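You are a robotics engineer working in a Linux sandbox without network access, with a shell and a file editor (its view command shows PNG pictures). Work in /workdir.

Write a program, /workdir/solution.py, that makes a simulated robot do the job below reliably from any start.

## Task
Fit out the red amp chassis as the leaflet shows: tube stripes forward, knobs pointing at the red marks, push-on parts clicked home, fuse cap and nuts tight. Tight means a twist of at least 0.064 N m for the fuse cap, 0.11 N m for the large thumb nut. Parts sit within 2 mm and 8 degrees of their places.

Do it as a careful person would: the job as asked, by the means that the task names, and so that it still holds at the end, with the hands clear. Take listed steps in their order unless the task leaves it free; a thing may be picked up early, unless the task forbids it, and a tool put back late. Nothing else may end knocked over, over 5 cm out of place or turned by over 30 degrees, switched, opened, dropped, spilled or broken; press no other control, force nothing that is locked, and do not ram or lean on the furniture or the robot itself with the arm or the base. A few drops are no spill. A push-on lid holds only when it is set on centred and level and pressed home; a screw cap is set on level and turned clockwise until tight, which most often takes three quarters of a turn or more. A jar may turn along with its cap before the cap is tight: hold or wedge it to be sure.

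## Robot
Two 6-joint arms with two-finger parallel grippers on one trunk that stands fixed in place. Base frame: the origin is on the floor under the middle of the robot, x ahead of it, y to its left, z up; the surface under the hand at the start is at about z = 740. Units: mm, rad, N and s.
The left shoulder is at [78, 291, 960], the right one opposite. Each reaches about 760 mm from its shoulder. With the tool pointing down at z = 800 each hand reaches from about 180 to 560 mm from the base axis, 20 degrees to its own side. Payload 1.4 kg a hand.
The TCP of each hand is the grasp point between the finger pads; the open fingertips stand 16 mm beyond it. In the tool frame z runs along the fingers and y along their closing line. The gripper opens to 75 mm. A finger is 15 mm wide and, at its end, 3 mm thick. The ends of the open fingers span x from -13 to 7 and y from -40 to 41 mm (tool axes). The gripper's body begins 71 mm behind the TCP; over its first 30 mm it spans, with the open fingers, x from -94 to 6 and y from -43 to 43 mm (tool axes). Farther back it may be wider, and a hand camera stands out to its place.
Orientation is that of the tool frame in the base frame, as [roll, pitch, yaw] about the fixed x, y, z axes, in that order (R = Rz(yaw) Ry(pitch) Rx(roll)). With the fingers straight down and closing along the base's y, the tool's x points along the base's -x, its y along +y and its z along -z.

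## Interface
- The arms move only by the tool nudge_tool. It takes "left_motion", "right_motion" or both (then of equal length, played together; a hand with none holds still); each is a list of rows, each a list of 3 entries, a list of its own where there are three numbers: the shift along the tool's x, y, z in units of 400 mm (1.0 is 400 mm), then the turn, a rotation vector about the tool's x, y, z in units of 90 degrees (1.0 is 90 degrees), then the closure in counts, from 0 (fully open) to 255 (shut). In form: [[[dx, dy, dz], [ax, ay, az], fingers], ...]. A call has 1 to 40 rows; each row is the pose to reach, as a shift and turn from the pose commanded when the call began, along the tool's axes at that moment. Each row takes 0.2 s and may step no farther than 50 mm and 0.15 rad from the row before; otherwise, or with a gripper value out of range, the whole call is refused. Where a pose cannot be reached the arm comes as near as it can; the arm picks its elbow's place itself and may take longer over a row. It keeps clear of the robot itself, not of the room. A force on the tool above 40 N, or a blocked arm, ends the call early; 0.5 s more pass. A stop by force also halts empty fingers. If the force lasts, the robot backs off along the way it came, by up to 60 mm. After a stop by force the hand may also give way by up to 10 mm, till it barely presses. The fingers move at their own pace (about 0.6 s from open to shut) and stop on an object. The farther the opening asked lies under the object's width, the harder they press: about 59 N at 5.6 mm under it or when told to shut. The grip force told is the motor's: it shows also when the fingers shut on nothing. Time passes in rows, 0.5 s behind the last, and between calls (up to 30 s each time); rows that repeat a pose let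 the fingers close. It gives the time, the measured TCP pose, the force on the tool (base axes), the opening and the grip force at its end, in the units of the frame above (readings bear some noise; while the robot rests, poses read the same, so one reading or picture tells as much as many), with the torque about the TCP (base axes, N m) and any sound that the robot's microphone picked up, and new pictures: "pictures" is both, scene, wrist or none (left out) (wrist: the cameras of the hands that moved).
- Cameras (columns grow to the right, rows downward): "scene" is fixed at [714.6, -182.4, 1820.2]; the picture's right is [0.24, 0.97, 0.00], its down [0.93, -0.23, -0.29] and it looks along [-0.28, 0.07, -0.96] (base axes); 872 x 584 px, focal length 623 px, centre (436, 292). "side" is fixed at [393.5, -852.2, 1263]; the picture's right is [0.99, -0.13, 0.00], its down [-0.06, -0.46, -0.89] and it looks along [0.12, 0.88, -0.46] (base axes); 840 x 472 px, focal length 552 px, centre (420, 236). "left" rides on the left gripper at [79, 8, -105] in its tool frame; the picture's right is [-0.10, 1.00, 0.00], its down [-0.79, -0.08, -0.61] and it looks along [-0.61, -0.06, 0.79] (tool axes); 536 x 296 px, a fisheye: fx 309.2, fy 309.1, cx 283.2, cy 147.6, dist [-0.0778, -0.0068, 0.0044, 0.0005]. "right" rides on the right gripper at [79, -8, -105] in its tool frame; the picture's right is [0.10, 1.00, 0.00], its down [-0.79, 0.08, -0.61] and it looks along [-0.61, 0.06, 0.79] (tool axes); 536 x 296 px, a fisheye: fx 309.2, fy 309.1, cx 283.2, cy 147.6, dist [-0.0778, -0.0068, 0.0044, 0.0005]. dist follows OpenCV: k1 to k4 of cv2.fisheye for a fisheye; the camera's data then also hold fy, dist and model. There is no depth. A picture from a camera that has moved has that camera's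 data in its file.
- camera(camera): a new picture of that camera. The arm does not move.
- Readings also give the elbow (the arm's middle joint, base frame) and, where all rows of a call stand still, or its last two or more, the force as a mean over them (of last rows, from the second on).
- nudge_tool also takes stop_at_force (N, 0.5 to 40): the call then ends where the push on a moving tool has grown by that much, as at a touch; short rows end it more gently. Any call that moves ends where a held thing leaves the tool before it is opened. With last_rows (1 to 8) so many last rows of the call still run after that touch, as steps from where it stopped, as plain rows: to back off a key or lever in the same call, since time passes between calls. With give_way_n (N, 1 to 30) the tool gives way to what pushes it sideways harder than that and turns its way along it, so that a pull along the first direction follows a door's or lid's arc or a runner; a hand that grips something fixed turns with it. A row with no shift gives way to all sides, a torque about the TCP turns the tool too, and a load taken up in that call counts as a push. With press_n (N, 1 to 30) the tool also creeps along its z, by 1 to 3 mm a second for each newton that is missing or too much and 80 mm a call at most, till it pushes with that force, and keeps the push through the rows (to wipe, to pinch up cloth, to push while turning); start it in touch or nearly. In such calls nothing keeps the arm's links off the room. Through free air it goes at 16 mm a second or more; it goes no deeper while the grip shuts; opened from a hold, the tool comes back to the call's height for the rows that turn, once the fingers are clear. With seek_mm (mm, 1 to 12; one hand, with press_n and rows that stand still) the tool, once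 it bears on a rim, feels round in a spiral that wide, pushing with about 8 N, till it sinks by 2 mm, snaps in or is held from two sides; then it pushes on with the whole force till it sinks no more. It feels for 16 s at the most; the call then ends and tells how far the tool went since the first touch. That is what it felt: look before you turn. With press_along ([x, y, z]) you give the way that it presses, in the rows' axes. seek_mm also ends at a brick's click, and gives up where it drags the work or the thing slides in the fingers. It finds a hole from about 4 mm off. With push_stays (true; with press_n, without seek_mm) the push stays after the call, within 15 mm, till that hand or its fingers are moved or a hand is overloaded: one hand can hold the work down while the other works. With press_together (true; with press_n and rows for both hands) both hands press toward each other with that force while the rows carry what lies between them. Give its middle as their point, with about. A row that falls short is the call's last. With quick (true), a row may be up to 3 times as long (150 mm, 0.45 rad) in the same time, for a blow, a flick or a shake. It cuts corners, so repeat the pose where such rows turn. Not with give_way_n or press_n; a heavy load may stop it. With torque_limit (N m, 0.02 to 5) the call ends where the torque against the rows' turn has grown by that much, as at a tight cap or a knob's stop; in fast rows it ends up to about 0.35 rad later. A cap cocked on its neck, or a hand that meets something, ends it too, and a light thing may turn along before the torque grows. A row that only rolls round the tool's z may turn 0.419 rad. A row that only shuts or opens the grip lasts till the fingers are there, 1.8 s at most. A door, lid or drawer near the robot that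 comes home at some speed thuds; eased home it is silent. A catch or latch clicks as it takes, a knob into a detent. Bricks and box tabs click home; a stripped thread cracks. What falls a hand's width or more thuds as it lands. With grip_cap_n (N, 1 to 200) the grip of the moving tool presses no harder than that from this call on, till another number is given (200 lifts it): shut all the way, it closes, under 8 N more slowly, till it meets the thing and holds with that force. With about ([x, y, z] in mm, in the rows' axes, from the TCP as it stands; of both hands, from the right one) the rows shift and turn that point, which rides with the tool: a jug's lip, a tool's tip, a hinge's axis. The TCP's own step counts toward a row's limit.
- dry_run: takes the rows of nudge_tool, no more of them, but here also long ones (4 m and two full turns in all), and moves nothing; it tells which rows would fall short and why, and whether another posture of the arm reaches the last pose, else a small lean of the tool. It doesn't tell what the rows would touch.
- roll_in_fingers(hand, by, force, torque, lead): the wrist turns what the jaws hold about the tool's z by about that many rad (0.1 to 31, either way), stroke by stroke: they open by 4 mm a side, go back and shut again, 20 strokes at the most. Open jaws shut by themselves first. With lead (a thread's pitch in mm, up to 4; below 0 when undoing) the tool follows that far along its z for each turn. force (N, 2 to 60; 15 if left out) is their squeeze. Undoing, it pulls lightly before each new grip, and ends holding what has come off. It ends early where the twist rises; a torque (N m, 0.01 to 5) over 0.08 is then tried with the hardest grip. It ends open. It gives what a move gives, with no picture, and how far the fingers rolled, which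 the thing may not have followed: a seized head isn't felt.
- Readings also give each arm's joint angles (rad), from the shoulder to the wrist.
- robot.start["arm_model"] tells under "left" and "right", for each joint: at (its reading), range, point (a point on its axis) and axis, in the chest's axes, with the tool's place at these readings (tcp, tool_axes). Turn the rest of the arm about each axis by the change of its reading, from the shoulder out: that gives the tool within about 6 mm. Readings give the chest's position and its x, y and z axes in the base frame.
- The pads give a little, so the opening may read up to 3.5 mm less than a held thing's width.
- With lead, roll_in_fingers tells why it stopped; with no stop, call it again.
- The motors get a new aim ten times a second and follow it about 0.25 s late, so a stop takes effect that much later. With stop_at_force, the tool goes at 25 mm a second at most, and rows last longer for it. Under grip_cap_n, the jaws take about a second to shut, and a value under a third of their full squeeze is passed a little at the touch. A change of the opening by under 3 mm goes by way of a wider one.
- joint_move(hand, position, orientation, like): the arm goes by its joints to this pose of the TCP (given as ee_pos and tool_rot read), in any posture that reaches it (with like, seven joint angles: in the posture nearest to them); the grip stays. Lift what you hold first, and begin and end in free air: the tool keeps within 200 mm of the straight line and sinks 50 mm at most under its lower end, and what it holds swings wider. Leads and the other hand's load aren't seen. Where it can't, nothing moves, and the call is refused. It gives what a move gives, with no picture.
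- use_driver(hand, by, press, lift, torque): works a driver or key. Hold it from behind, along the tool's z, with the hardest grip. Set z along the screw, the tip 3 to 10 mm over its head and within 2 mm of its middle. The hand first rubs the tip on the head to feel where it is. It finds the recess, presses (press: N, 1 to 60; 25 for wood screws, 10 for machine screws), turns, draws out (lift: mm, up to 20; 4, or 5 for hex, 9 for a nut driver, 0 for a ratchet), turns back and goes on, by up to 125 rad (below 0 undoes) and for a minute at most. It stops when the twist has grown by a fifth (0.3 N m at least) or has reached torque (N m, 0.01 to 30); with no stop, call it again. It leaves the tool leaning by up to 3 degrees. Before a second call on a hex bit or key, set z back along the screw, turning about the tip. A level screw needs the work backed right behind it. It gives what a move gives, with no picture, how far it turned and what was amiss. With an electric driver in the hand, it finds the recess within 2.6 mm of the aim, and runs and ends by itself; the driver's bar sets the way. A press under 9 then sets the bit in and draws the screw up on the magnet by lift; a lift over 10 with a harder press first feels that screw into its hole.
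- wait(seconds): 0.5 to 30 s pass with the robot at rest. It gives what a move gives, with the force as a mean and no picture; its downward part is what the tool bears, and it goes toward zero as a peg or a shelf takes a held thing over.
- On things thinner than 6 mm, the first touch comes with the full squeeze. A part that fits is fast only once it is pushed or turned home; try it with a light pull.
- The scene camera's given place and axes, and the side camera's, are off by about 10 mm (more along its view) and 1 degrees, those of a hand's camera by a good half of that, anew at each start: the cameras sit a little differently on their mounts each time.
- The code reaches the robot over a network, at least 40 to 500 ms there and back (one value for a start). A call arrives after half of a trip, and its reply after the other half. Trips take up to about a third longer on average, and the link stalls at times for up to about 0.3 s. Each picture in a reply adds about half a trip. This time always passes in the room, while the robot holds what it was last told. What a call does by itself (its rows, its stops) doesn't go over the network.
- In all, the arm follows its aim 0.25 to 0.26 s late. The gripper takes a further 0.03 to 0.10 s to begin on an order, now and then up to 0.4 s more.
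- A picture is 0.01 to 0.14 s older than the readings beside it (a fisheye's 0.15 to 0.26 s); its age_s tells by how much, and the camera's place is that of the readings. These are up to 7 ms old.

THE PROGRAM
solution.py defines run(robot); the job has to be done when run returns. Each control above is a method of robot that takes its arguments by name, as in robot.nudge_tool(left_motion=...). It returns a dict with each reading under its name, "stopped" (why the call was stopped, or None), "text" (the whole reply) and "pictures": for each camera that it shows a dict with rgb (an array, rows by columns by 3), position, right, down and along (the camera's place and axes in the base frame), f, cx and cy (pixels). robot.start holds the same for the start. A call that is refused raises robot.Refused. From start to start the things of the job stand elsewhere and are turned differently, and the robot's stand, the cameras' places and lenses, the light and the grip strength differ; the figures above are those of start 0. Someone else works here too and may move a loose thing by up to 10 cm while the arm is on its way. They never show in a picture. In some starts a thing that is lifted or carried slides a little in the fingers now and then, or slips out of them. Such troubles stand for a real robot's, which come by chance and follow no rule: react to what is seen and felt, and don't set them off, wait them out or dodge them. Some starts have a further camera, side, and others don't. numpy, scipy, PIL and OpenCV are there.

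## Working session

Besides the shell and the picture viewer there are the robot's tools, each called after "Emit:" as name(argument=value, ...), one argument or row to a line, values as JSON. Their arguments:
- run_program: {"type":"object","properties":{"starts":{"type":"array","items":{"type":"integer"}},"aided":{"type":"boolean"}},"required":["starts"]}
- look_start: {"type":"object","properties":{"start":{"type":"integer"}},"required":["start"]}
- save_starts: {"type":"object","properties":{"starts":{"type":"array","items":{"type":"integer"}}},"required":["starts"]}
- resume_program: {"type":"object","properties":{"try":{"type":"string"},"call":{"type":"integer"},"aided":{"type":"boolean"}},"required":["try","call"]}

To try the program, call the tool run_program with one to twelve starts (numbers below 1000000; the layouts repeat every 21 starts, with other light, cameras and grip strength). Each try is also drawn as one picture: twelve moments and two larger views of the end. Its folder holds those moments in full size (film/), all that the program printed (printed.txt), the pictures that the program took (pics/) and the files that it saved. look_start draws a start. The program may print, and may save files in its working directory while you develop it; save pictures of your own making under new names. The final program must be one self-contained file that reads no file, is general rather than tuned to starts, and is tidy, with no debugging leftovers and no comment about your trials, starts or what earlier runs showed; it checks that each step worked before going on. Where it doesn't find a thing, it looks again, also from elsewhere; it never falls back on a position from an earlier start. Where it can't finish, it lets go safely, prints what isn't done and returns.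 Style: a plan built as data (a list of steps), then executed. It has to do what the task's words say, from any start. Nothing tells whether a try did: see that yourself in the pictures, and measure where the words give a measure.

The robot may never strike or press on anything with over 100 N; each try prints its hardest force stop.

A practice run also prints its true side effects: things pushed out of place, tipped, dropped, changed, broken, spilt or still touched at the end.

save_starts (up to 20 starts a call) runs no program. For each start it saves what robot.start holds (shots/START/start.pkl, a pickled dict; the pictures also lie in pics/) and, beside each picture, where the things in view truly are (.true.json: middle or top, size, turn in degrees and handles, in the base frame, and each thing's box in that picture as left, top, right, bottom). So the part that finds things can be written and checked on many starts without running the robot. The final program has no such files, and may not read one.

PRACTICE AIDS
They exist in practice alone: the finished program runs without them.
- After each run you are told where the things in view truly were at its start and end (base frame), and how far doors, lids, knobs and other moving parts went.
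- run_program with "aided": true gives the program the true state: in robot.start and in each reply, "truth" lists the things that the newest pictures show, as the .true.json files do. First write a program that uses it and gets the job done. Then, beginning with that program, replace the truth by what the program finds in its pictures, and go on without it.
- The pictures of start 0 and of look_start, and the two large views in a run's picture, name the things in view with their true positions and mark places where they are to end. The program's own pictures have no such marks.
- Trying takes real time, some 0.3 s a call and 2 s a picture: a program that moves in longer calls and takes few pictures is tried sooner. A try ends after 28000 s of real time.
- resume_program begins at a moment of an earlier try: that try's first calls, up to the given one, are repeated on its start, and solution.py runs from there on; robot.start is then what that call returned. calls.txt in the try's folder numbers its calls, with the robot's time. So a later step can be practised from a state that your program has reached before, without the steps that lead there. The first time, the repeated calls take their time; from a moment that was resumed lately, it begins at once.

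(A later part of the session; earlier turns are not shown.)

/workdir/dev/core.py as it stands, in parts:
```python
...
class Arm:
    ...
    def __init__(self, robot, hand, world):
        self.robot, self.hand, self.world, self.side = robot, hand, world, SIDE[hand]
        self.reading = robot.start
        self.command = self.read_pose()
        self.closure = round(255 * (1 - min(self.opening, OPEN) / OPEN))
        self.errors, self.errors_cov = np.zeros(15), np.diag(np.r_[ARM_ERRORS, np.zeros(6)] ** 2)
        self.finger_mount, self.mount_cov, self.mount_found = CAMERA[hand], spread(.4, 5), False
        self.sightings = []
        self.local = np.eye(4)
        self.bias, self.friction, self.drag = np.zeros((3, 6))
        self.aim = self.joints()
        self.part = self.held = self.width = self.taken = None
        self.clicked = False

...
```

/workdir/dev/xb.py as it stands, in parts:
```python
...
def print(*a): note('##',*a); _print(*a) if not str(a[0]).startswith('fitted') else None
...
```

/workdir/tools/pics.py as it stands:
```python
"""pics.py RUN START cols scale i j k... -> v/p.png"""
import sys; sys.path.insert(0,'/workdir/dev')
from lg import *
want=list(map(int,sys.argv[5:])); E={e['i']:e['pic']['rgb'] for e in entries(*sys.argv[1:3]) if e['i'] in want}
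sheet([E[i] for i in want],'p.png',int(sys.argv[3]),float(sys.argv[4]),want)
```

View /workdir/runs/017_start151/film.png

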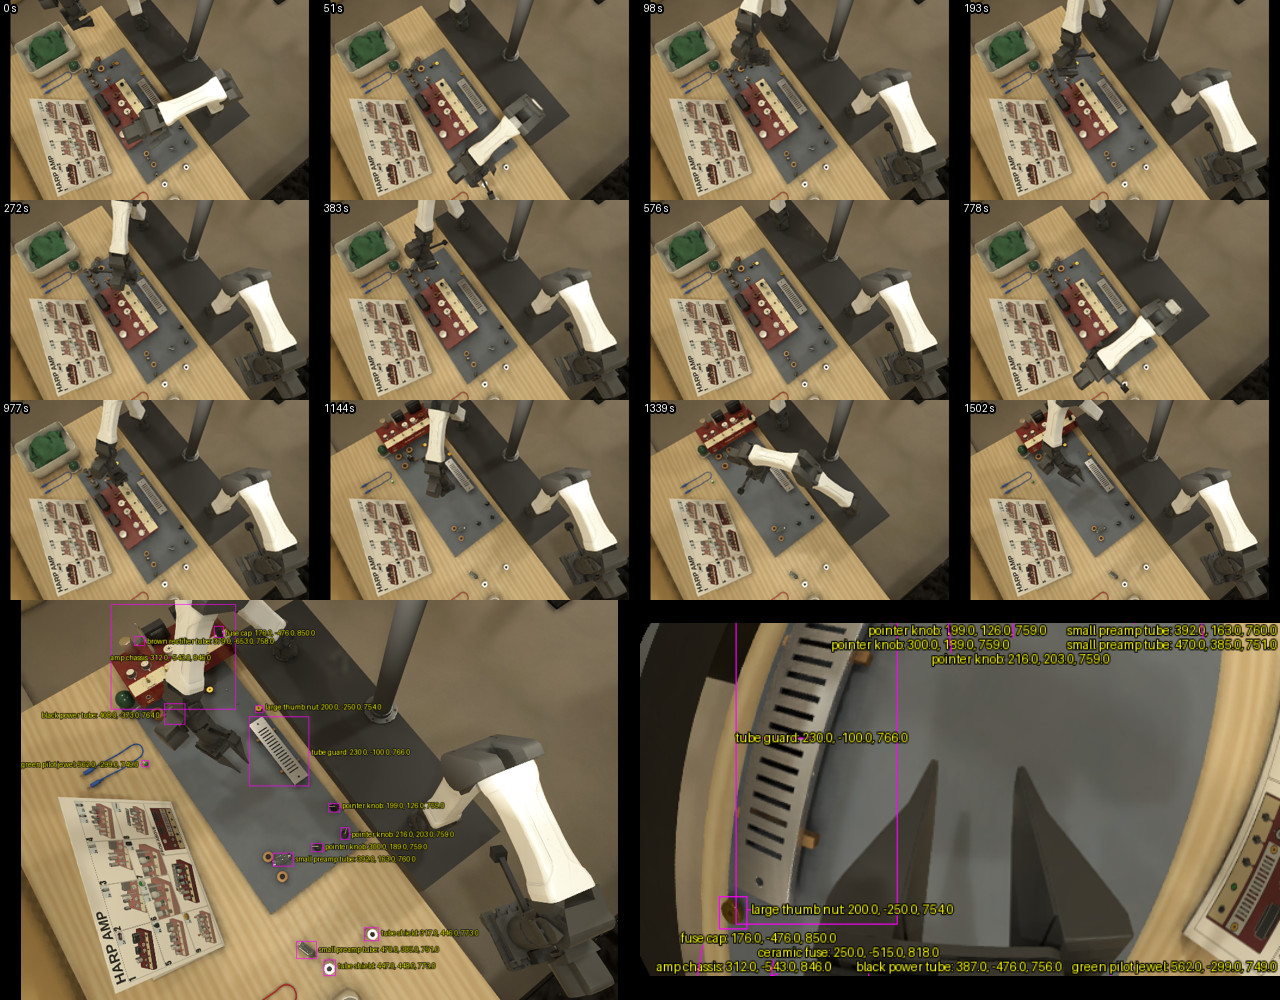

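```bash
cd /workdir && awk '$1>=313 && $1<=386' runs/017_start151/moves.txt | cut -c1-150 | sed 's/fit\///; s/stopped in row/ROW/' | awk 'NR<12 || NR>24' | head -62; for s in 147 148 152; do echo == $s; grep -h "TRUE\|CAPTURE\|plan carry" runs/017_start$s/trace.txt | sed 's/hand yaw/y/; s/TRUE //' | cut -c6-120 | awk '/stroke/{printf "%s/%s/%s%s ", $4,$8,$9,$10; next} {print ""; print}' | grep -v '^$'; done
```

```text
313 922 r pick/rise/follow rows3 pos[326.7, -245.2, 795.9] F[-0.5, -0.5, -1.3] T[0.0, -0.08, 0.02] open17.8 grip40  
314 927 r hover/go/follow rows17 pos[339.4, -94.8, 870.6] F[0.9, -0.6, 0.7] T[-0.01, -0.01, 0.0] open18.0 grip40  
315 928 r hover/hover/gauge rows3 pos[337.0, -96.3, 868.0] F[-1.3, -1.4, -1.5] T[0.04, 0.02, 0.01] open18.0 grip40  
316 929 r hover/hover/gauge rows2 pos[341.8, -95.7, 868.7] F[0.7, 0.8, 0.9] T[-0.02, 0.0, -0.03] open18.0 grip40  
317 932 r hover/gauge/shake rows9 pos[340.3, -96.4, 870.3] F[-0.3, -1.1, 0.6] T[0.03, -0.01, -0.01] open18.0 grip40  
319 934 r insert/slide/follow rows3 pos[339.6, -95.7, 846.5] F[-0.4, -0.9, 1.8] T[-0.02, 0.01, 0.04] open18.0 grip40  
320 937 r insert/settle/shake rows9 pos[339.3, -94.9, 847.9] F[0.2, -0.4, -0.4] T[0.01, 0.03, 0.01] open18.0 grip40  
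321 939 r insert/settle/shake rows9 pos[340.1, -94.2, 849.5] F[-0.6, -0.4, -1.1] T[0.02, -0.04, 0.02] open18.0 grip40  
322 942 r insert/settle/shake rows9 pos[341.2, -95.8, 849.6] F[0.0, 1.0, -0.2] T[0.01, 0.01, -0.04] open18.0 grip40  
324 943 r probe/slide/follow rows1 pos[341.6, -95.6, 849.3] F[-1.1, -0.5, 0.0] T[-0.01, 0.03, 0.0] open18.0 grip40  
325 946 r insert/probe/probe rows8 pos[340.8, -94.5, 839.6] F[0.3, -0.7, 3.7] T[-0.03, 0.02, 0.01] open18.0 grip40  
339 982 r insert/probe/peck rows9 pos[341.2, -95.5, 842.7] F[-0.7, 0.6, 4.0] T[-0.04, 0.06, 0.0] open18.0 grip39  
340 985 r insert/probe/peck rows9 pos[342.4, -92.0, 843.8] F[-0.4, -0.7, 8.4] T[-0.14, 0.01, 0.06] open18.0 grip39  
341 987 r insert/probe/peck rows9 pos[340.5, -94.3, 839.6] F[-1.6, -0.7, 4.0] T[-0.04, 0.05, -0.03] open18.0 grip40  
342 990 r screw/press rows10 pos[336.9, -90.9, 838.1] F[0.9, -1.0, 0.7] T[0.06, -0.21, 0.11] open18.0 grip39  
343 992 r screw rows2 pos[337.1, -90.4, 838.5] F[2.1, 0.5, -0.7] T[0.12, -0.01, 0.04] open17.9 grip39  
344 993 r screw/slide/follow rows4 pos[337.6, -91.3, 839.2] F[2.7, 0.7, -12.6] T[0.09, -0.1, -0.02] open18.0 grip39  
345 994 r screw rows2 pos[337.8, -91.9, 838.2] F[2.0, 2.1, 4.8] T[-0.15, 0.16, -0.1] open18.0 grip40  
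347 996 r screw/open_to/open_to rows1 pos[335.9, -92.8, 835.7] F[-0.9, 0.2, 1.1] T[-0.07, 0.06, -0.04] open27.4 grip0  
348 999 r screw rows11 pos[341.9, -93.7, 839.5] F[-5.0, -0.4, -0.3] T[-0.03, -0.05, -0.06] open27.4 grip0  
349 1001 r screw/shut rows3 pos[341.7, -93.9, 839.6] F[-0.6, -1.6, 0.0] T[0.09, -0.18, -0.03] open17.3 grip34  
350 1002 r screw rows11 pos[340.7, -93.4, 839.5] F[-1.7, -0.1, 0.5] T[-0.07, 0.19, -0.09] open17.3 grip35  ROW 4 (right hand): the torq
352 1004 r screw/open_to/open_to rows1 pos[340.2, -92.8, 839.6] F[-0.1, -0.8, 0.6] T[-0.01, -0.01, 0.0] open27.4 grip0  
353 1006 r screw rows3 pos[340.3, -93.5, 838.9] F[-4.3, -0.6, -0.1] T[0.0, 0.02, -0.05] open27.4 grip0  
354 1007 r screw/shut rows3 pos[341.6, -93.6, 839.5] F[-1.6, 0.8, 0.1] T[-0.03, -0.04, -0.03] open18.2 grip34  
355 1009 r screw rows11 pos[340.5, -92.6, 839.2] F[-1.5, 0.2, 0.0] T[0.0, 0.22, -0.11] open18.2 grip34  ROW 4 (right hand): the torque 
357 1011 r screw/open_to/open_to rows1 pos[340.2, -92.7, 839.2] F[-0.5, -0.5, -0.5] T[0.03, -0.03, -0.01] open27.9 grip0  
358 1012 r screw rows3 pos[340.3, -92.6, 839.8] F[-3.5, -1.7, -0.4] T[-0.01, -0.03, -0.06] open27.9 grip0  
359 1014 r screw/shut rows3 pos[341.6, -93.3, 840.3] F[-0.2, 0.0, 0.9] T[-0.12, 0.0, 0.02] open17.9 grip34  
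360 1016 r screw rows11 pos[340.6, -93.0, 839.8] F[-0.2, 0.1, 0.5] T[-0.09, 0.24, -0.08] open17.9 grip34  ROW 4 (right hand): the torqu
361 1017 r screw/relax rows1 pos[340.6, -93.0, 839.8] F[-0.6, 1.1, 0.1] T[-0.1, 0.27, -0.04] open17.9 grip34  
363 1019 r let_go/open_to/open_to rows1 pos[340.3, -92.6, 839.9] F[-0.9, 0.6, 0.1] T[0.02, 0.0, -0.03] open27.8 grip0  
364 1021 r screw/let_go rows6 pos[340.4, -92.6, 839.9] F[0.0, -0.1, -0.3] T[0.0, -0.03, -0.03] open27.8 grip0  
365 1022 r screw/let_go/shut rows3 pos[340.1, -92.0, 840.0] F[-0.1, -1.7, -0.8] T[-0.05, 0.12, -0.02] open18.3 grip34  
366 1028 r screw/let_go rows14 pos[341.9, -92.8, 840.6] F[-0.8, -1.0, -0.3] T[0.04, -0.68, -0.26] open18.3 grip34  ROW 14 (right hand):
368 1030 r let_go/open_to/open_to rows1 pos[341.7, -92.8, 840.6] F[-0.2, 0.1, 0.2] T[0.02, -0.03, 0.0] open27.9 grip0  
369 1032 r screw/let_go rows6 pos[340.8, -94.9, 840.2] F[-1.0, -0.4, 1.2] T[-0.08, 0.01, 0.08] open27.9 grip0  
370 1034 r screw/let_go/shut rows3 pos[340.3, -94.5, 840.2] F[-0.7, -0.9, 0.7] T[0.05, 0.07, 0.03] open17.7 grip35  
371 1039 r screw/let_go rows14 pos[343.0, -95.4, 840.9] F[-2.0, -1.1, 0.3] T[0.11, -1.0, -0.35] open17.7 grip34  ROW 14 (right hand): t
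373 1040 r let_go/open_to/open_to rows1 pos[342.9, -95.4, 840.9] F[-0.5, 0.8, 0.5] T[0.0, 0.02, -0.03] open27.7 grip0  
374 1042 r screw/let_go rows6 pos[340.8, -93.0, 839.4] F[3.4, 0.5, -0.5] T[-0.01, 0.05, 0.07] open27.7 grip0  
375 1044 r screw/let_go/shut rows3 pos[340.0, -93.1, 839.6] F[1.9, 0.6, 0.0] T[0.04, 0.1, 0.01] open17.9 grip34  
376 1050 r screw/let_go rows14 pos[342.4, -94.0, 840.2] F[-1.2, -1.0, -0.4] T[-0.01, -0.58, -0.14] open17.9 grip34  ROW 14 (right hand)
378 1052 r let_go/open_to/open_to rows1 pos[342.4, -94.1, 840.2] F[0.1, -1.2, 0.7] T[0.0, -0.02, -0.01] open28.1 grip0  
379 1054 r screw/let_go rows6 pos[339.6, -94.9, 839.6] F[-2.2, -1.2, 0.3] T[0.0, -0.02, -0.08] open28.1 grip0  
380 1056 r screw/let_go/shut rows3 pos[341.7, -91.6, 840.3] F[-8.8, -0.7, -0.7] T[0.96, -2.51, -1.66] open17.6 grip34  
381 1061 r screw/let_go rows14 pos[340.8, -91.2, 838.4] F[3.5, 1.1, -0.6] T[-0.13, 0.26, 0.06] open17.6 grip33  
383 1063 r let_go/open_to/open_to rows1 pos[339.8, -92.5, 838.0] F[2.0, 0.8, -0.1] T[0.03, -0.01, 0.03] open27.5 grip0  
384 1064 r screw/let_go rows6 pos[340.1, -94.2, 838.5] F[-3.8, -0.9, 0.8] T[0.08, -0.05, -0.07] open27.5 grip0  
385 1066 r screw/let_go/shut rows3 pos[344.4, -93.4, 837.9] F[-6.6, -2.1, -0.2] T[0.75, -2.61, -1.18] open17.2 grip58  ROW 1 (right hand): 
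386 1068 r park/go/follow rows34 pos[369.9, -122.4, 837.3] F[-1.7, -0.9, -3.6] T[0.31, -0.42, -0.03] open17.2 grip57  ROW 7 (right hand): t
== 147
 206s plan carry right cost 0.7 final True width 48 tool pitch 20 to [-10.  -50.9 914.5] t0
 273s CAPTURE guard 9.50 width [2.4 1.6] centre [ 0.1 -1.1] h 5.6
 327s plan carry left cost 8.2 final True width 20 tool pitch 40 to [ -9.8  50.1 925.5] t0
 441s CAPTURE first thumb nut 7.50 width [8.8 8.8] centre [1.1 1.4] h 6.8
-0.030/949.9/[] 0.090/947.7/[] 0.030/947.3/[] 0.050/945.4/[] 0.060/946.8/[] 0.080/947.0/[] 0.020/945.7/[] 0.070/944.4/[] 0.040/945.8/[] 0.040/946.6/[] 0.040/945.1/[] 0.060/944.5/[] 0.120/944.4/[] 0.070/944.2/[] 0.080/944.5/[] 0.100/944.3/[] 0.220/944.2/[] 0.360/944.5/[] 0.350/944.6/[] 0.410/944.4/[] 0.170/944.5/[] 0.190/944.4/[] 0.150/944.5/[] -0.250/945.2/[] -0.190/945.3/[] 
 772s end T -0.110 y 129 z 945.5 []
 778s test 40 N limit 0.03 0->25 stopped in row 3 (le T 0.040 y 130 z 945.7 []
 783s test 40 N limit 0.06 0->25 stopped in row 3 (le T 0.150 y 130 z 945.8 []
 789s test 40 N limit 0.10 0->25 stopped in row 3 (le T 0.040 y 129 z 945.9 []
 795s test 40 N limit 0.20 25->0 stopped in row 3 (le T 0.010 y 143 z 947.0 []
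 800s test 60 N limit 0.30 25->0 stopped in row 5 (le T -0.020 y 139 z 954.3 []
 806s test 60 N limit 0.50 25->0 stopped in row 7 (le T -0.040 y 136 z 955.6 []
 813s test 60 N limit 1.00 25->0 stopped in row 6 (le T -0.020 y 137 z 953.7 []
== 148
 220s plan carry right cost 0.0 final True width 48 tool pitch 0 to [ -9.9 -51.3 914.5] t0
 311s CAPTURE guard 9.50 width [1.6 0.8] centre [ 1.8 -3. ] h 4.8
 365s plan carry right cost 4.8 final True width 20 tool pitch 0 to [  -9.6 -152.4  925.5] t0
 443s CAPTURE second thumb nut 7.50 width [8.8 4.8] centre [0. 2.] h 5.3
0.000/949.4/[(936.0,-28.0)] 0.050/949.7/[(935.0,154.0)] 0.060/950.0/[(935.0,-17.0)] 0.060/949.8/[(935.0,172.0)] 0.030/948.8/[(934.0,4.0)] 0.030/948.7/[(934.0,-163.0)] 0.020/949.0/[(934.0,24.0)] 0.070/947.6/[(933.0,-147.0)] 0.070/948.6/[(933.0,44.0)] 0.020/947.0/[(932.0,-119.0)] 0.060/946.6/[(932.0,63.0)] 0.050/946.2/[(932.0,-109.0)] -0.160/945.0/[(931.0,102.0)] -0.200/946.6/[(931.0,91.0)] 
 658s end T -0.130 y 156 z 944.2 [(931.0, 88.0)]
 664s test 40 N limit 0.03 0->25 stopped in row 3 (ri T 0.060 y 157 z 943.6 [(931.0, 88.0)]
 672s test 40 N limit 0.06 0->25 stopped in row 3 (ri T 0.110 y 157 z 944.1 [(931.0, 88.0)]
 679s test 40 N limit 0.10 0->25 stopped in row 4 (ri T 0.040 y 157 z 944.5 [(931.0, 88.0)]
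 686s test 40 N limit 0.20 25->0 stopped in row 4 (ri T -0.070 y 180 z 944.2 [(931.0, 88.0)]
 694s test 60 N limit 0.30 25->0 stopped in row 4 (ri T -0.130 y -179 z 943.8 [(931.0, 87.0)]
 704s test 60 N limit 0.50 25->0 ran T 0.480 y 159 z 943.4 [(931.0, 66.0)]
 715s test 60 N limit 1.00 25->0 ran T 0.100 y 158 z 943.3 [(931.0, 47.0)]
== 152
 224s plan carry right cost 0.8 final True width 6 tool pitch 0 to [ -68.1 -135.2  805. ] t0
 282s CAPTURE fuse 19 width [0.8 3.2] centre [0.  1.2] h 11.7
 322s plan carry right cost 3.3 final True width 17 tool pitch 0 to [-68.3 -75.1 807.5] t0
 395s CAPTURE pilot jewel 7 width [7.2 4.8] centre [-0.8  1.2] h 1.0
 432s plan carry right cost 5.6 final True width 19 tool pitch 30 to [ -68.1 -135.2  818. ] t0
 487s CAPTURE fuse cap 6 width [4.  3.2] centre [-0.8  1.2] h 2.9
0.040/842.8/[(832.0,-82.0)] 0.010/843.1/[(832.0,-152.0)] 0.070/842.9/[(832.0,136.0)] 0.040/843.4/[(831.0,65.0)] 0.090/842.6/[(831.0,-5.0)] 0.060/842.2/[(831.0,-78.0)] 0.070/841.5/[(831.0,-150.0)] 0.040/842.5/[(831.0,139.0)] 0.030/841.6/[(830.0,69.0)] 0.080/841.8/[(830.0,-5.0)] 0.080/841.3/[(830.0,-77.0)] 0.080/841.7/[(830.0,-149.0)] 0.070/841.6/[(830.0,139.0)] 0.080/841.6/[(829.0,67.0)] 0.080/840.7/[(829.0,-5.0)] -0.200/841.6/[(829.0,-34.0)] -0.070/840.8/[(829.0,-38.0)] 
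 658s end T -0.100 y -173 z 840.9 [(829.0, -36.0)]
 664s test 40 N limit 0.03 0->25 stopped in row 3 (ri T 0.150 y -172 z 841.2 [(829.0, -35.0)]
 671s test 40 N limit 0.06 0->25 stopped in row 4 (ri T 0.140 y -173 z 840.2 [(829.0, -34.0)]
 678s test 40 N limit 0.10 0->25 stopped in row 4 (ri T 0.080 y -170 z 840.6 [(829.0, -31.0)]
 689s test 40 N limit 0.20 25->0 stopped in row 14 (r T 0.110 y -171 z 837.5 [(829.0, -40.0)]
 697s test 60 N limit 0.30 25->0 stopped in row 10 (r T 0.060 y -162 z 837.5 [(829.0, -38.0)]
 708s test 60 N limit 0.50 25->0 ran T 0.160 y -172 z 841.5 [(829.0, -39.0)]
 717s test 60 N limit 1.00 25->0 ran T -0.020 y -172 z 840.9 [(829.0, -38.0)]
```

```bash
cd /workdir && cat dev/lg.py | head -30; cd dev && python3 - <<'EOF'
import pickle,numpy as np
np.set_printoptions(suppress=True,precision=2,linewidth=200)
def load(r,s):
    f=open(f'/workdir/runs/{r}_start{s}/log.pkl','rb'); L=[]
    while True:
        try: e=pickle.load(f); e['pic'].pop('rgb'); L.append(e)
        except EOFError: return L
L=load('017',151)
for e in L[133:146]: print(e['i'],e['n'],e['tag'][-30:],np.array(e['read']['right_joint angles']),e['read']['right_elbow'])
L=load('017',147)
for e in L[-36:-1:2]: print(e['i'],e['n'],e['tag'][-30:],np.array(e['read']['left_joint angles']))
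EOF
cd ..; grep -h "heard" runs/017_start*/trace.txt | grep -v "snap'" | cut -c1-120; awk '/ screw/ && /rows(1[0-9]|2[0-9])/' runs/017_start147/moves.txt | cut -c1-135 | sed 's/stopped in row/ROW/' | tail -32 | head -20
```

```text
import sys,pickle,glob; sys.path.insert(0,'/workdir/dev')
from core import *
np.set_printoptions(suppress=True, precision=1, linewidth=200)
NAMES={'small pre':PREAMP,'black power':POWER,'brown rect':RECTIFIER,'tube shield':SHIELD,'pointer':KNOB,'ceramic':FUSE,'green pilot':JEWEL,'fuse cap':CAP,'large thumb':NUT,'tube guard':GUARD}
KINDS={k.name:k for k in [*NAMES.values(),DISH]}
def kind_of(name): return next((v for k,v in NAMES.items() if name.startswith(k)),None)
def entries(run,start):
    with open('/workdir/runs/%03d_start%d/log.pkl'%(int(run),int(start)),'rb') as f:
        while True:
            try: yield pickle.load(f)
            except (EOFError,pickle.UnpicklingError): return
def picture(e):
    p=Picture(e['pic']); p.assume(e['M'],e['cov'])
    if 'covered' in e: p.covered=np.unpackbits(e['covered'])[:p.covered.size].reshape(p.covered.shape)
    return p
def world_of(e):
    w=World(); w.chassis.pose=e['chassis']; w.easel.pose=e['easel']; w.others=[w.easel]; w.base=w.trunk.pose=e['base']
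    for n,p,f in e['parts']: w.parts.append(Part(KINDS[n],p,None,20,f))
    return w
def true_near(e,kind,place):
    T=[t for t in e['truth'] if kind_of(t['name']) is kind]
    return min(T,key=lambda t:length(np.array(t['centre'])-e['c']-place),default=None)
def sheet(images,out,cols=3,scale=1,labels=None):
    ims=[cv2.resize(np.ascontiguousarray(i),None,fx=scale,fy=scale,interpolation=cv2.INTER_CUBIC) for i in images]; h=max(i.shape[0] for i in ims); w=max(i.shape[1] for i in ims)
    S=np.zeros((h*((len(ims)-1)//cols+1),w*cols,3),np.uint8)
    for k,i in enumerate(ims):
        if labels: cv2.putText(i,str(labels[k]),(3,14),0,.5,(255,0,0),1)
        S[k//cols*h:k//cols*h+i.shape[0],k%cols*w:k%cols*w+i.shape[1]]=i
    cv2.imwrite('/workdir/v/'+out,S[...,::-1])
133 308 fit/pick/look [ 0.08  0.01  0.    2.63  0.04  1.3  -0.43] [83.8, -297.3, 1225.4]
134 318 fit/hover/hover/look [ 0.5   0.22  0.    2.05  0.61  1.08 -0.99] [126.8, -261.5, 1220.3]
135 323 fit/insert/look [ 0.5   0.27  0.    2.08  0.53  1.08 -0.98] [135.7, -257.8, 1215.1]
136 346 fit/screw/open_to/truly [0.65 0.17 0.   2.28 0.18 1.61 0.14] [112.1, -260.7, 1219.8]
137 351 fit/screw/open_to/truly [ 0.5   0.28  0.    2.11  0.48  1.08 -0.99] [140.6, -255.6, 1211.2]
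138 356 fit/screw/open_to/truly [ 0.5   0.29  0.    2.09  0.5   1.07 -1.02] [145.8, -251.9, 1211.4]
139 362 fit/screw/let_go/truly [ 0.5   0.28  0.    2.1   0.48  1.08 -0.99] [141.3, -253.1, 1214.0]
140 367 fit/screw/let_go/truly [ 0.48  0.39  0.    1.94  0.76  1.01 -1.43] [166.2, -244.2, 1201.6]
141 372 fit/screw/let_go/truly [ 0.48  0.39  0.    1.94  0.77  1.01 -1.44] [167.6, -246.5, 1202.4]
142 377 fit/screw/let_go/truly [ 0.48  0.39  0.    1.94  0.76  1.01 -1.44] [167.3, -244.6, 1205.3]
143 382 fit/screw/let_go/truly [ 0.5   0.28  0.    2.11  0.46  1.07 -0.99] [143.4, -254.6, 1211.4]
144 394 fit/pick/look [-1.32 -0.04  0.    1.88  1.23  1.52  0.03] [61.1, -308.6, 1226.9]
145 399 fit/pick/look [-1.32 -0.04  0.    1.88  1.23  1.52  0.03] [60.6, -310.7, 1225.3]
52 160 fit/insert/look [0.67 0.73 0.   0.98 1.1  2.21 1.17]
54 200 fit/screw/open_to/truly [ 0.37  0.86  0.    0.77  1.31  0.87 -1.25]
56 210 fit/screw/open_to/truly [ 0.37  0.85  0.    0.79  1.29  0.87 -1.24]
58 220 fit/screw/open_to/truly [ 0.37  0.86  0.    0.79  1.3   0.87 -1.25]
60 230 fit/screw/open_to/truly [ 0.37  0.86  0.    0.78  1.3   0.88 -1.25]
62 240 fit/screw/open_to/truly [ 0.37  0.86  0.    0.79  1.3   0.87 -1.25]
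64 250 fit/screw/open_to/truly [ 0.37  0.86  0.    0.78  1.3   0.88 -1.25]
66 260 fit/screw/open_to/truly [ 0.37  0.85  0.    0.81  1.27  0.88 -1.24]
68 270 fit/screw/open_to/truly [ 0.37  0.85  0.    0.81  1.28  0.87 -1.24]
70 280 fit/screw/open_to/truly [ 0.36  0.86  0.    0.78  1.32  0.9  -1.23]
72 290 fit/screw/open_to/truly [ 0.37  0.85  0.    0.8   1.28  0.88 -1.22]
74 300 fit/screw/open_to/truly [ 0.37  0.86  0.    0.79  1.29  0.89 -1.23]
76 310 fit/screw/open_to/truly [ 0.38  0.85  0.    0.81  1.27  0.87 -1.23]
78 320 fit/screw/open_to/truly [0.68 0.85 0.   0.8  1.28 2.25 1.37]
80 331 fit/screw/let_go/truly [0.68 0.86 0.   0.78 1.31 2.25 1.39]
82 341 fit/screw/let_go/truly [0.68 0.84 0.   0.81 1.28 2.25 1.36]
84 351 fit/screw/let_go/truly [0.67 0.92 0.   0.64 1.43 2.3  1.58]
86 361 fit/screw/let_go/truly [0.67 0.93 0.   0.62 1.43 2.3  1.53]
 388 1077s    !! park/go/follow ['heard: thud'] 
 389 1079s    !! go/open_to/open_to ['heard: thud'] 
 407 1120s    !! pick/go/follow ['heard: thud'] stopped in row 9 (right hand): the held thing left the tool; the command
 529 1170s    !! fit/click/push_home ['heard: pop'] 
 583 1286s    !! click/push_home/press ['heard: pop'] 
 610 1333s    !! pick/rise/follow ['heard: pop'] 
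```

```bash
cd /workdir && ls runs/017_start151/film/ && python3 tools/pics.py 017 151 2 1 134 136 137 140; grep -h "gauge" runs/017_start*/trace.txt | awk '{print}' | sed 's/.*gauge //; s/friction//; s/bias//' | awk 'NR%4==0' | head -40
```

```text
00_0s.png
01_51s.png
02_98s.png
03_193s.png
04_272s.png
05_383s.png
06_576s.png
07_778s.png
08_977s.png
09_1144s.png
10_1339s.png
11_1502s.png
left  [0.16 0.6  0.47 0.37 0.15 0.24]  [-0.15 -0.27  0.35 -0.13 -0.22 -0.24] miss [ 1.  -0.6  2.4]
right  [0.22 0.46 0.32 0.16 0.21 0.32]  [-0.12  0.05 -0.52  0.33 -0.04 -0.22] miss [-0.3  0.5 -1.7]
right  [0.07 0.57 0.53 0.39 0.14 0.05]  [-0.04 -0.02 -0.3   0.24 -0.04 -0.11] miss [ 0.   0.7 -0.6]
right  [0.18 0.23 0.26 0.23 0.24 0.27]  [ 0.13  0.41  0.29 -0.65  0.27 -0.66] miss [ 0.6 -0.5 -0.5]
right  [0.25 0.57 0.43 0.28 0.26 0.46]  [ 0.28 -0.12  0.87 -0.85  0.66  0.05] miss [-0.  -0.8 -0.9]
right  [0.19 0.21 0.15 0.01 0.24 0.32]  [ 0.21  0.65 -0.38 -0.04  0.49 -0.46] miss [-2.9 -1.9 -0.9]
right  [0.19 0.43 0.42 0.37 0.25 0.28]  [ 0.14  0.15 -0.29  0.02 -0.03  0.36] miss [ 0.3 -0.2 -0.6]
right  [0.23 0.34 0.31 0.26 0.27 0.41]  [-0.02  0.09 -0.05 -0.24 -0.21  0.05] miss [-0.1  0.4  0.3]
right  [0.23 0.32 0.35 0.46 0.28 0.02]  [-0.11 -0.05 -0.24  0.51 -0.22 -0.46] miss [-0.9  0.8 -1.5]
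right  [0.19 0.33 0.36 0.52 0.17 0.  ]  [ 0.02  0.02  0.01 -0.15 -0.12  0.01] miss [-0.  -0.5  0. ]
right  [0.3  0.48 0.4  0.29 0.34 0.19]  [ 0.07 -0.11 -0.15  0.19  0.1   0.22] miss [-0.4 -0.2 -2.4]
left  [0.21 0.34 0.28 0.24 0.25 0.38]  [-0.07 -0.02 -0.54  0.42 -0.03 -0.12] miss [-1.   0.6 -3.1]
left  [0.23 0.46 0.32 0.42 0.25 0.28]  [ 0.01 -0.25  0.13  0.04 -0.08 -0.03] miss [ 1.4 -0.   1.1]
left  [0.18 0.43 0.3  0.22 0.12 0.32]  [ 0.09 -0.2   0.12 -0.07  0.06  0.12] miss [ 0.4 -0.5 -0.8]
left  [0.23 0.46 0.24 0.28 0.41 0.26]  [-0.06  0.01 -0.41  0.57  0.05  0.31] miss [-0.4  0.5 -0.5]
left  [0.19 0.32 0.06 0.09 0.2  0.18]  [-0.09  0.03 -0.48  0.23 -0.07 -0.08] miss [-0.7  1.  -1.1]
left  [0.18 0.43 0.4  0.33 0.19 0.05]  [ 0.19  0.34 -0.71  0.44  0.18  0.34] miss [-1.5 -0.9 -0.9]
left  [0.25 0.58 0.55 0.45 0.27 0.36]  [-0.11  0.32 -1.11  0.79  0.09  0.15] miss [ 0.1  0.8 -2.8]
left  [0.27 0.53 0.58 0.47 0.18 0.32]  [-0.01  0.18 -0.71  0.28  0.1  -0.07] miss [-1.   0.7 -1.3]
left  [0.17 0.47 0.31 0.25 0.17 0.27]  [-0.14 -0.18 -0.27  0.4   0.07  0.02] miss [-0.7  2.1 -0.8]
left  [0.19 0.34 0.29 0.12 0.24 0.12]  [ 0.01  0.93 -2.2   1.31 -0.05 -0.11] miss [-2.4  0.6 -2.2]
left  [0.26 0.63 0.64 0.57 0.19 0.18]  [ 0.1   0.45 -1.11  0.72  0.03  0.12] miss [-0.4 -0.4 -0.2]
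left  [0.17 0.3  0.27 0.15 0.24 0.21]  [-0.25  0.1   0.03 -0.08 -0.11 -0.25] miss [0.4 0.2 0.3]
left  [0.25 0.36 0.09 0.2  0.28 0.08]  [-0.01 -0.22  0.25 -0.06 -0.01 -0.03] miss [ 0.7  0.1 -1. ]
left  [0.35 0.59 0.43 0.35 0.43 0.35]  [-0.03 -0.17  0.22  0.11 -0.01  0.06] miss [-0.  -0.  -0.7]
left  [0.19 0.35 0.07 0.01 0.23 0.24]  [ 0.16 -0.26  0.08  0.18  0.1   0.21] miss [ 0.4 -0.1 -1.2]
right  [0.26 0.51 0.19 0.14 0.32 0.32]  [-0.11  0.01 -0.23  0.13  0.01 -0.03] miss [-0.  -0.6 -0.2]
left  [0.25 0.45 0.21 0.19 0.15 0.41]  [-0.13 -0.06 -0.17  0.13 -0.12 -0.22] miss [-0.6  0.  -0.6]
```

View /workdir/v/p.png

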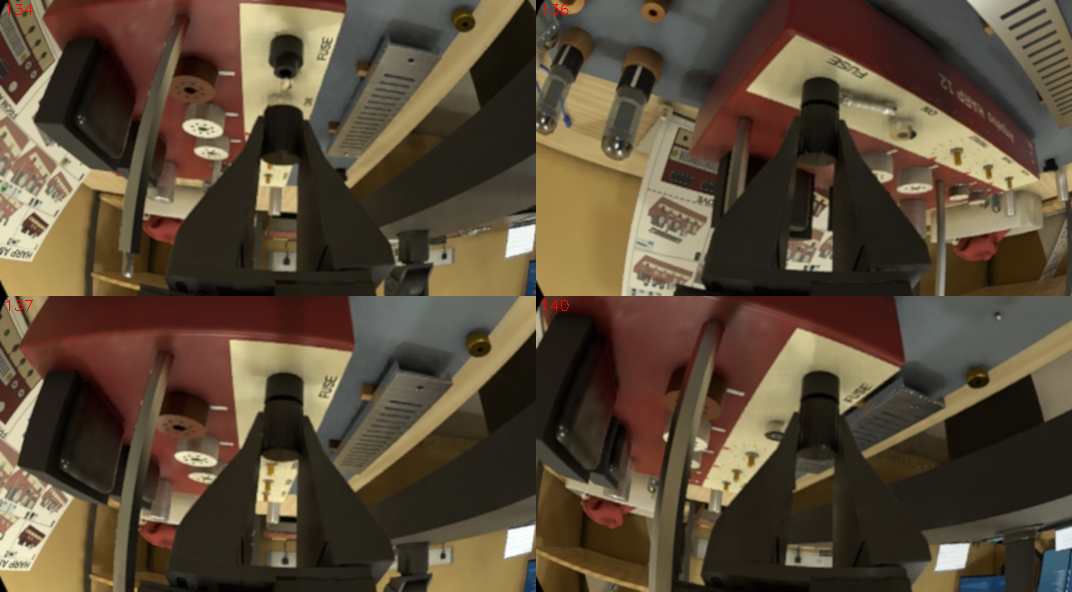

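```bash
cd /workdir && python3 - <<'EOF'
import cv2,numpy as np,glob
ims=[]
for f,(x,y) in (('runs/017_start151/film/08_977s.png',(300,190)),('runs/017_start151/film/11_1502s.png',(370,150)),('runs/017_start151/film/09_1144s.png',(370,200)),('runs/017_start151/film/10_1339s.png',(330,230))):
    i=cv2.imread(f); print(i.shape); s=i.shape[1]/872; x,y=int(x*s),int(y*s); r=int(110*s)
    c=i[max(y-r,0):y+r,x-r:x+r]; c=(255*(c/255.)**.6).astype(np.uint8); ims.append(cv2.resize(c,(600,600),interpolation=cv2.INTER_CUBIC))
cv2.imwrite('v/p.png',np.vstack([np.hstack(ims[:2]),np.hstack(ims[2:])]))
EOF
awk '/step 10/{f=1} /step 11/{f=0} f{print}' runs/017_start151/trace.txt | grep -v "gauge\|BACKL" | tail -22 | cut -c1-170
```

```text
(400, 640, 3)
(400, 640, 3)
(400, 640, 3)
(400, 640, 3)
  86  235s   pic 36 right hover/hover moved 0.1deg 0.5mm hand [-0.3 -0.2 -0.3] chassis [0.4 0.1] 0.0
  86  235s    held fuse[ -67.6 -134.4  852.8] t0 y-120 | true-est [-0.4 -0.6  0.2] t0 y-151 open 5.2
  88  238s   pic 37 right hover/shot moved 0.2deg 1.0mm hand [-0.5  0.7  0. ] chassis [0.4 0. ] 0.0
  90  240s   pic 38 right hover/shot moved 0.1deg 0.5mm hand [-0.2  0.3  0.1] chassis [0.3 0.1] 0.0
  92  243s   pic 39 right hover/shot moved 0.2deg 1.0mm hand [-0.6  0.6 -0. ] chassis [0.3 0.1] 0.0
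  94  246s   pic 40 right hover/shot moved 0.1deg 0.7mm hand [ 0.1 -0.5  0.1] chassis [0.3 0.1] 0.0
  96  247s   pic 41 right hover/shot moved 0.1deg 0.6mm hand [-0.3  0.2 -0.1] chassis [0.3 0.1] 0.0
  98  251s   pic 42 right hover/shot moved 0.2deg 1.0mm hand [-0.6  0.7  0.1] chassis [0.3 0.2] 0.0
  99  252s    slid insert [1.5 1.6 2.7]
 102  260s    settled insert 0.2deg [-0.3  0.1  0.5]
 103  260s   pic 43 right fit/insert moved 0.2deg 0.9mm hand [ 0.1 -0.2  0.2] chassis [0.3 0.2] 0.0
 104  262s    slid probe [ 0.3 -0.5  0.5]
 105  264s    height probe 9.30 xy [-0.9  0.5] aim [ 0.1 -0.2 12. ]
 105  264s FOUND fuse 19 [0. 0.] h 9.3
 106  267s SCAN x 1 [14.9]
 107  269s SCAN x -1 [11.9]
 110  277s SCAN y 1 [10.1 10.6 19.5]
 111  280s SCAN y -1 [19.5]
 113  285s CAPTURE fuse 19 width [0.8 2.4] centre [0.  0.8] h 19.4
 115  289s    slid leave [ -0.5   1.8 -14.9]
 118  293s    slid let_go [-1.6 -2.  -3.8]
 118  293s fitted
```

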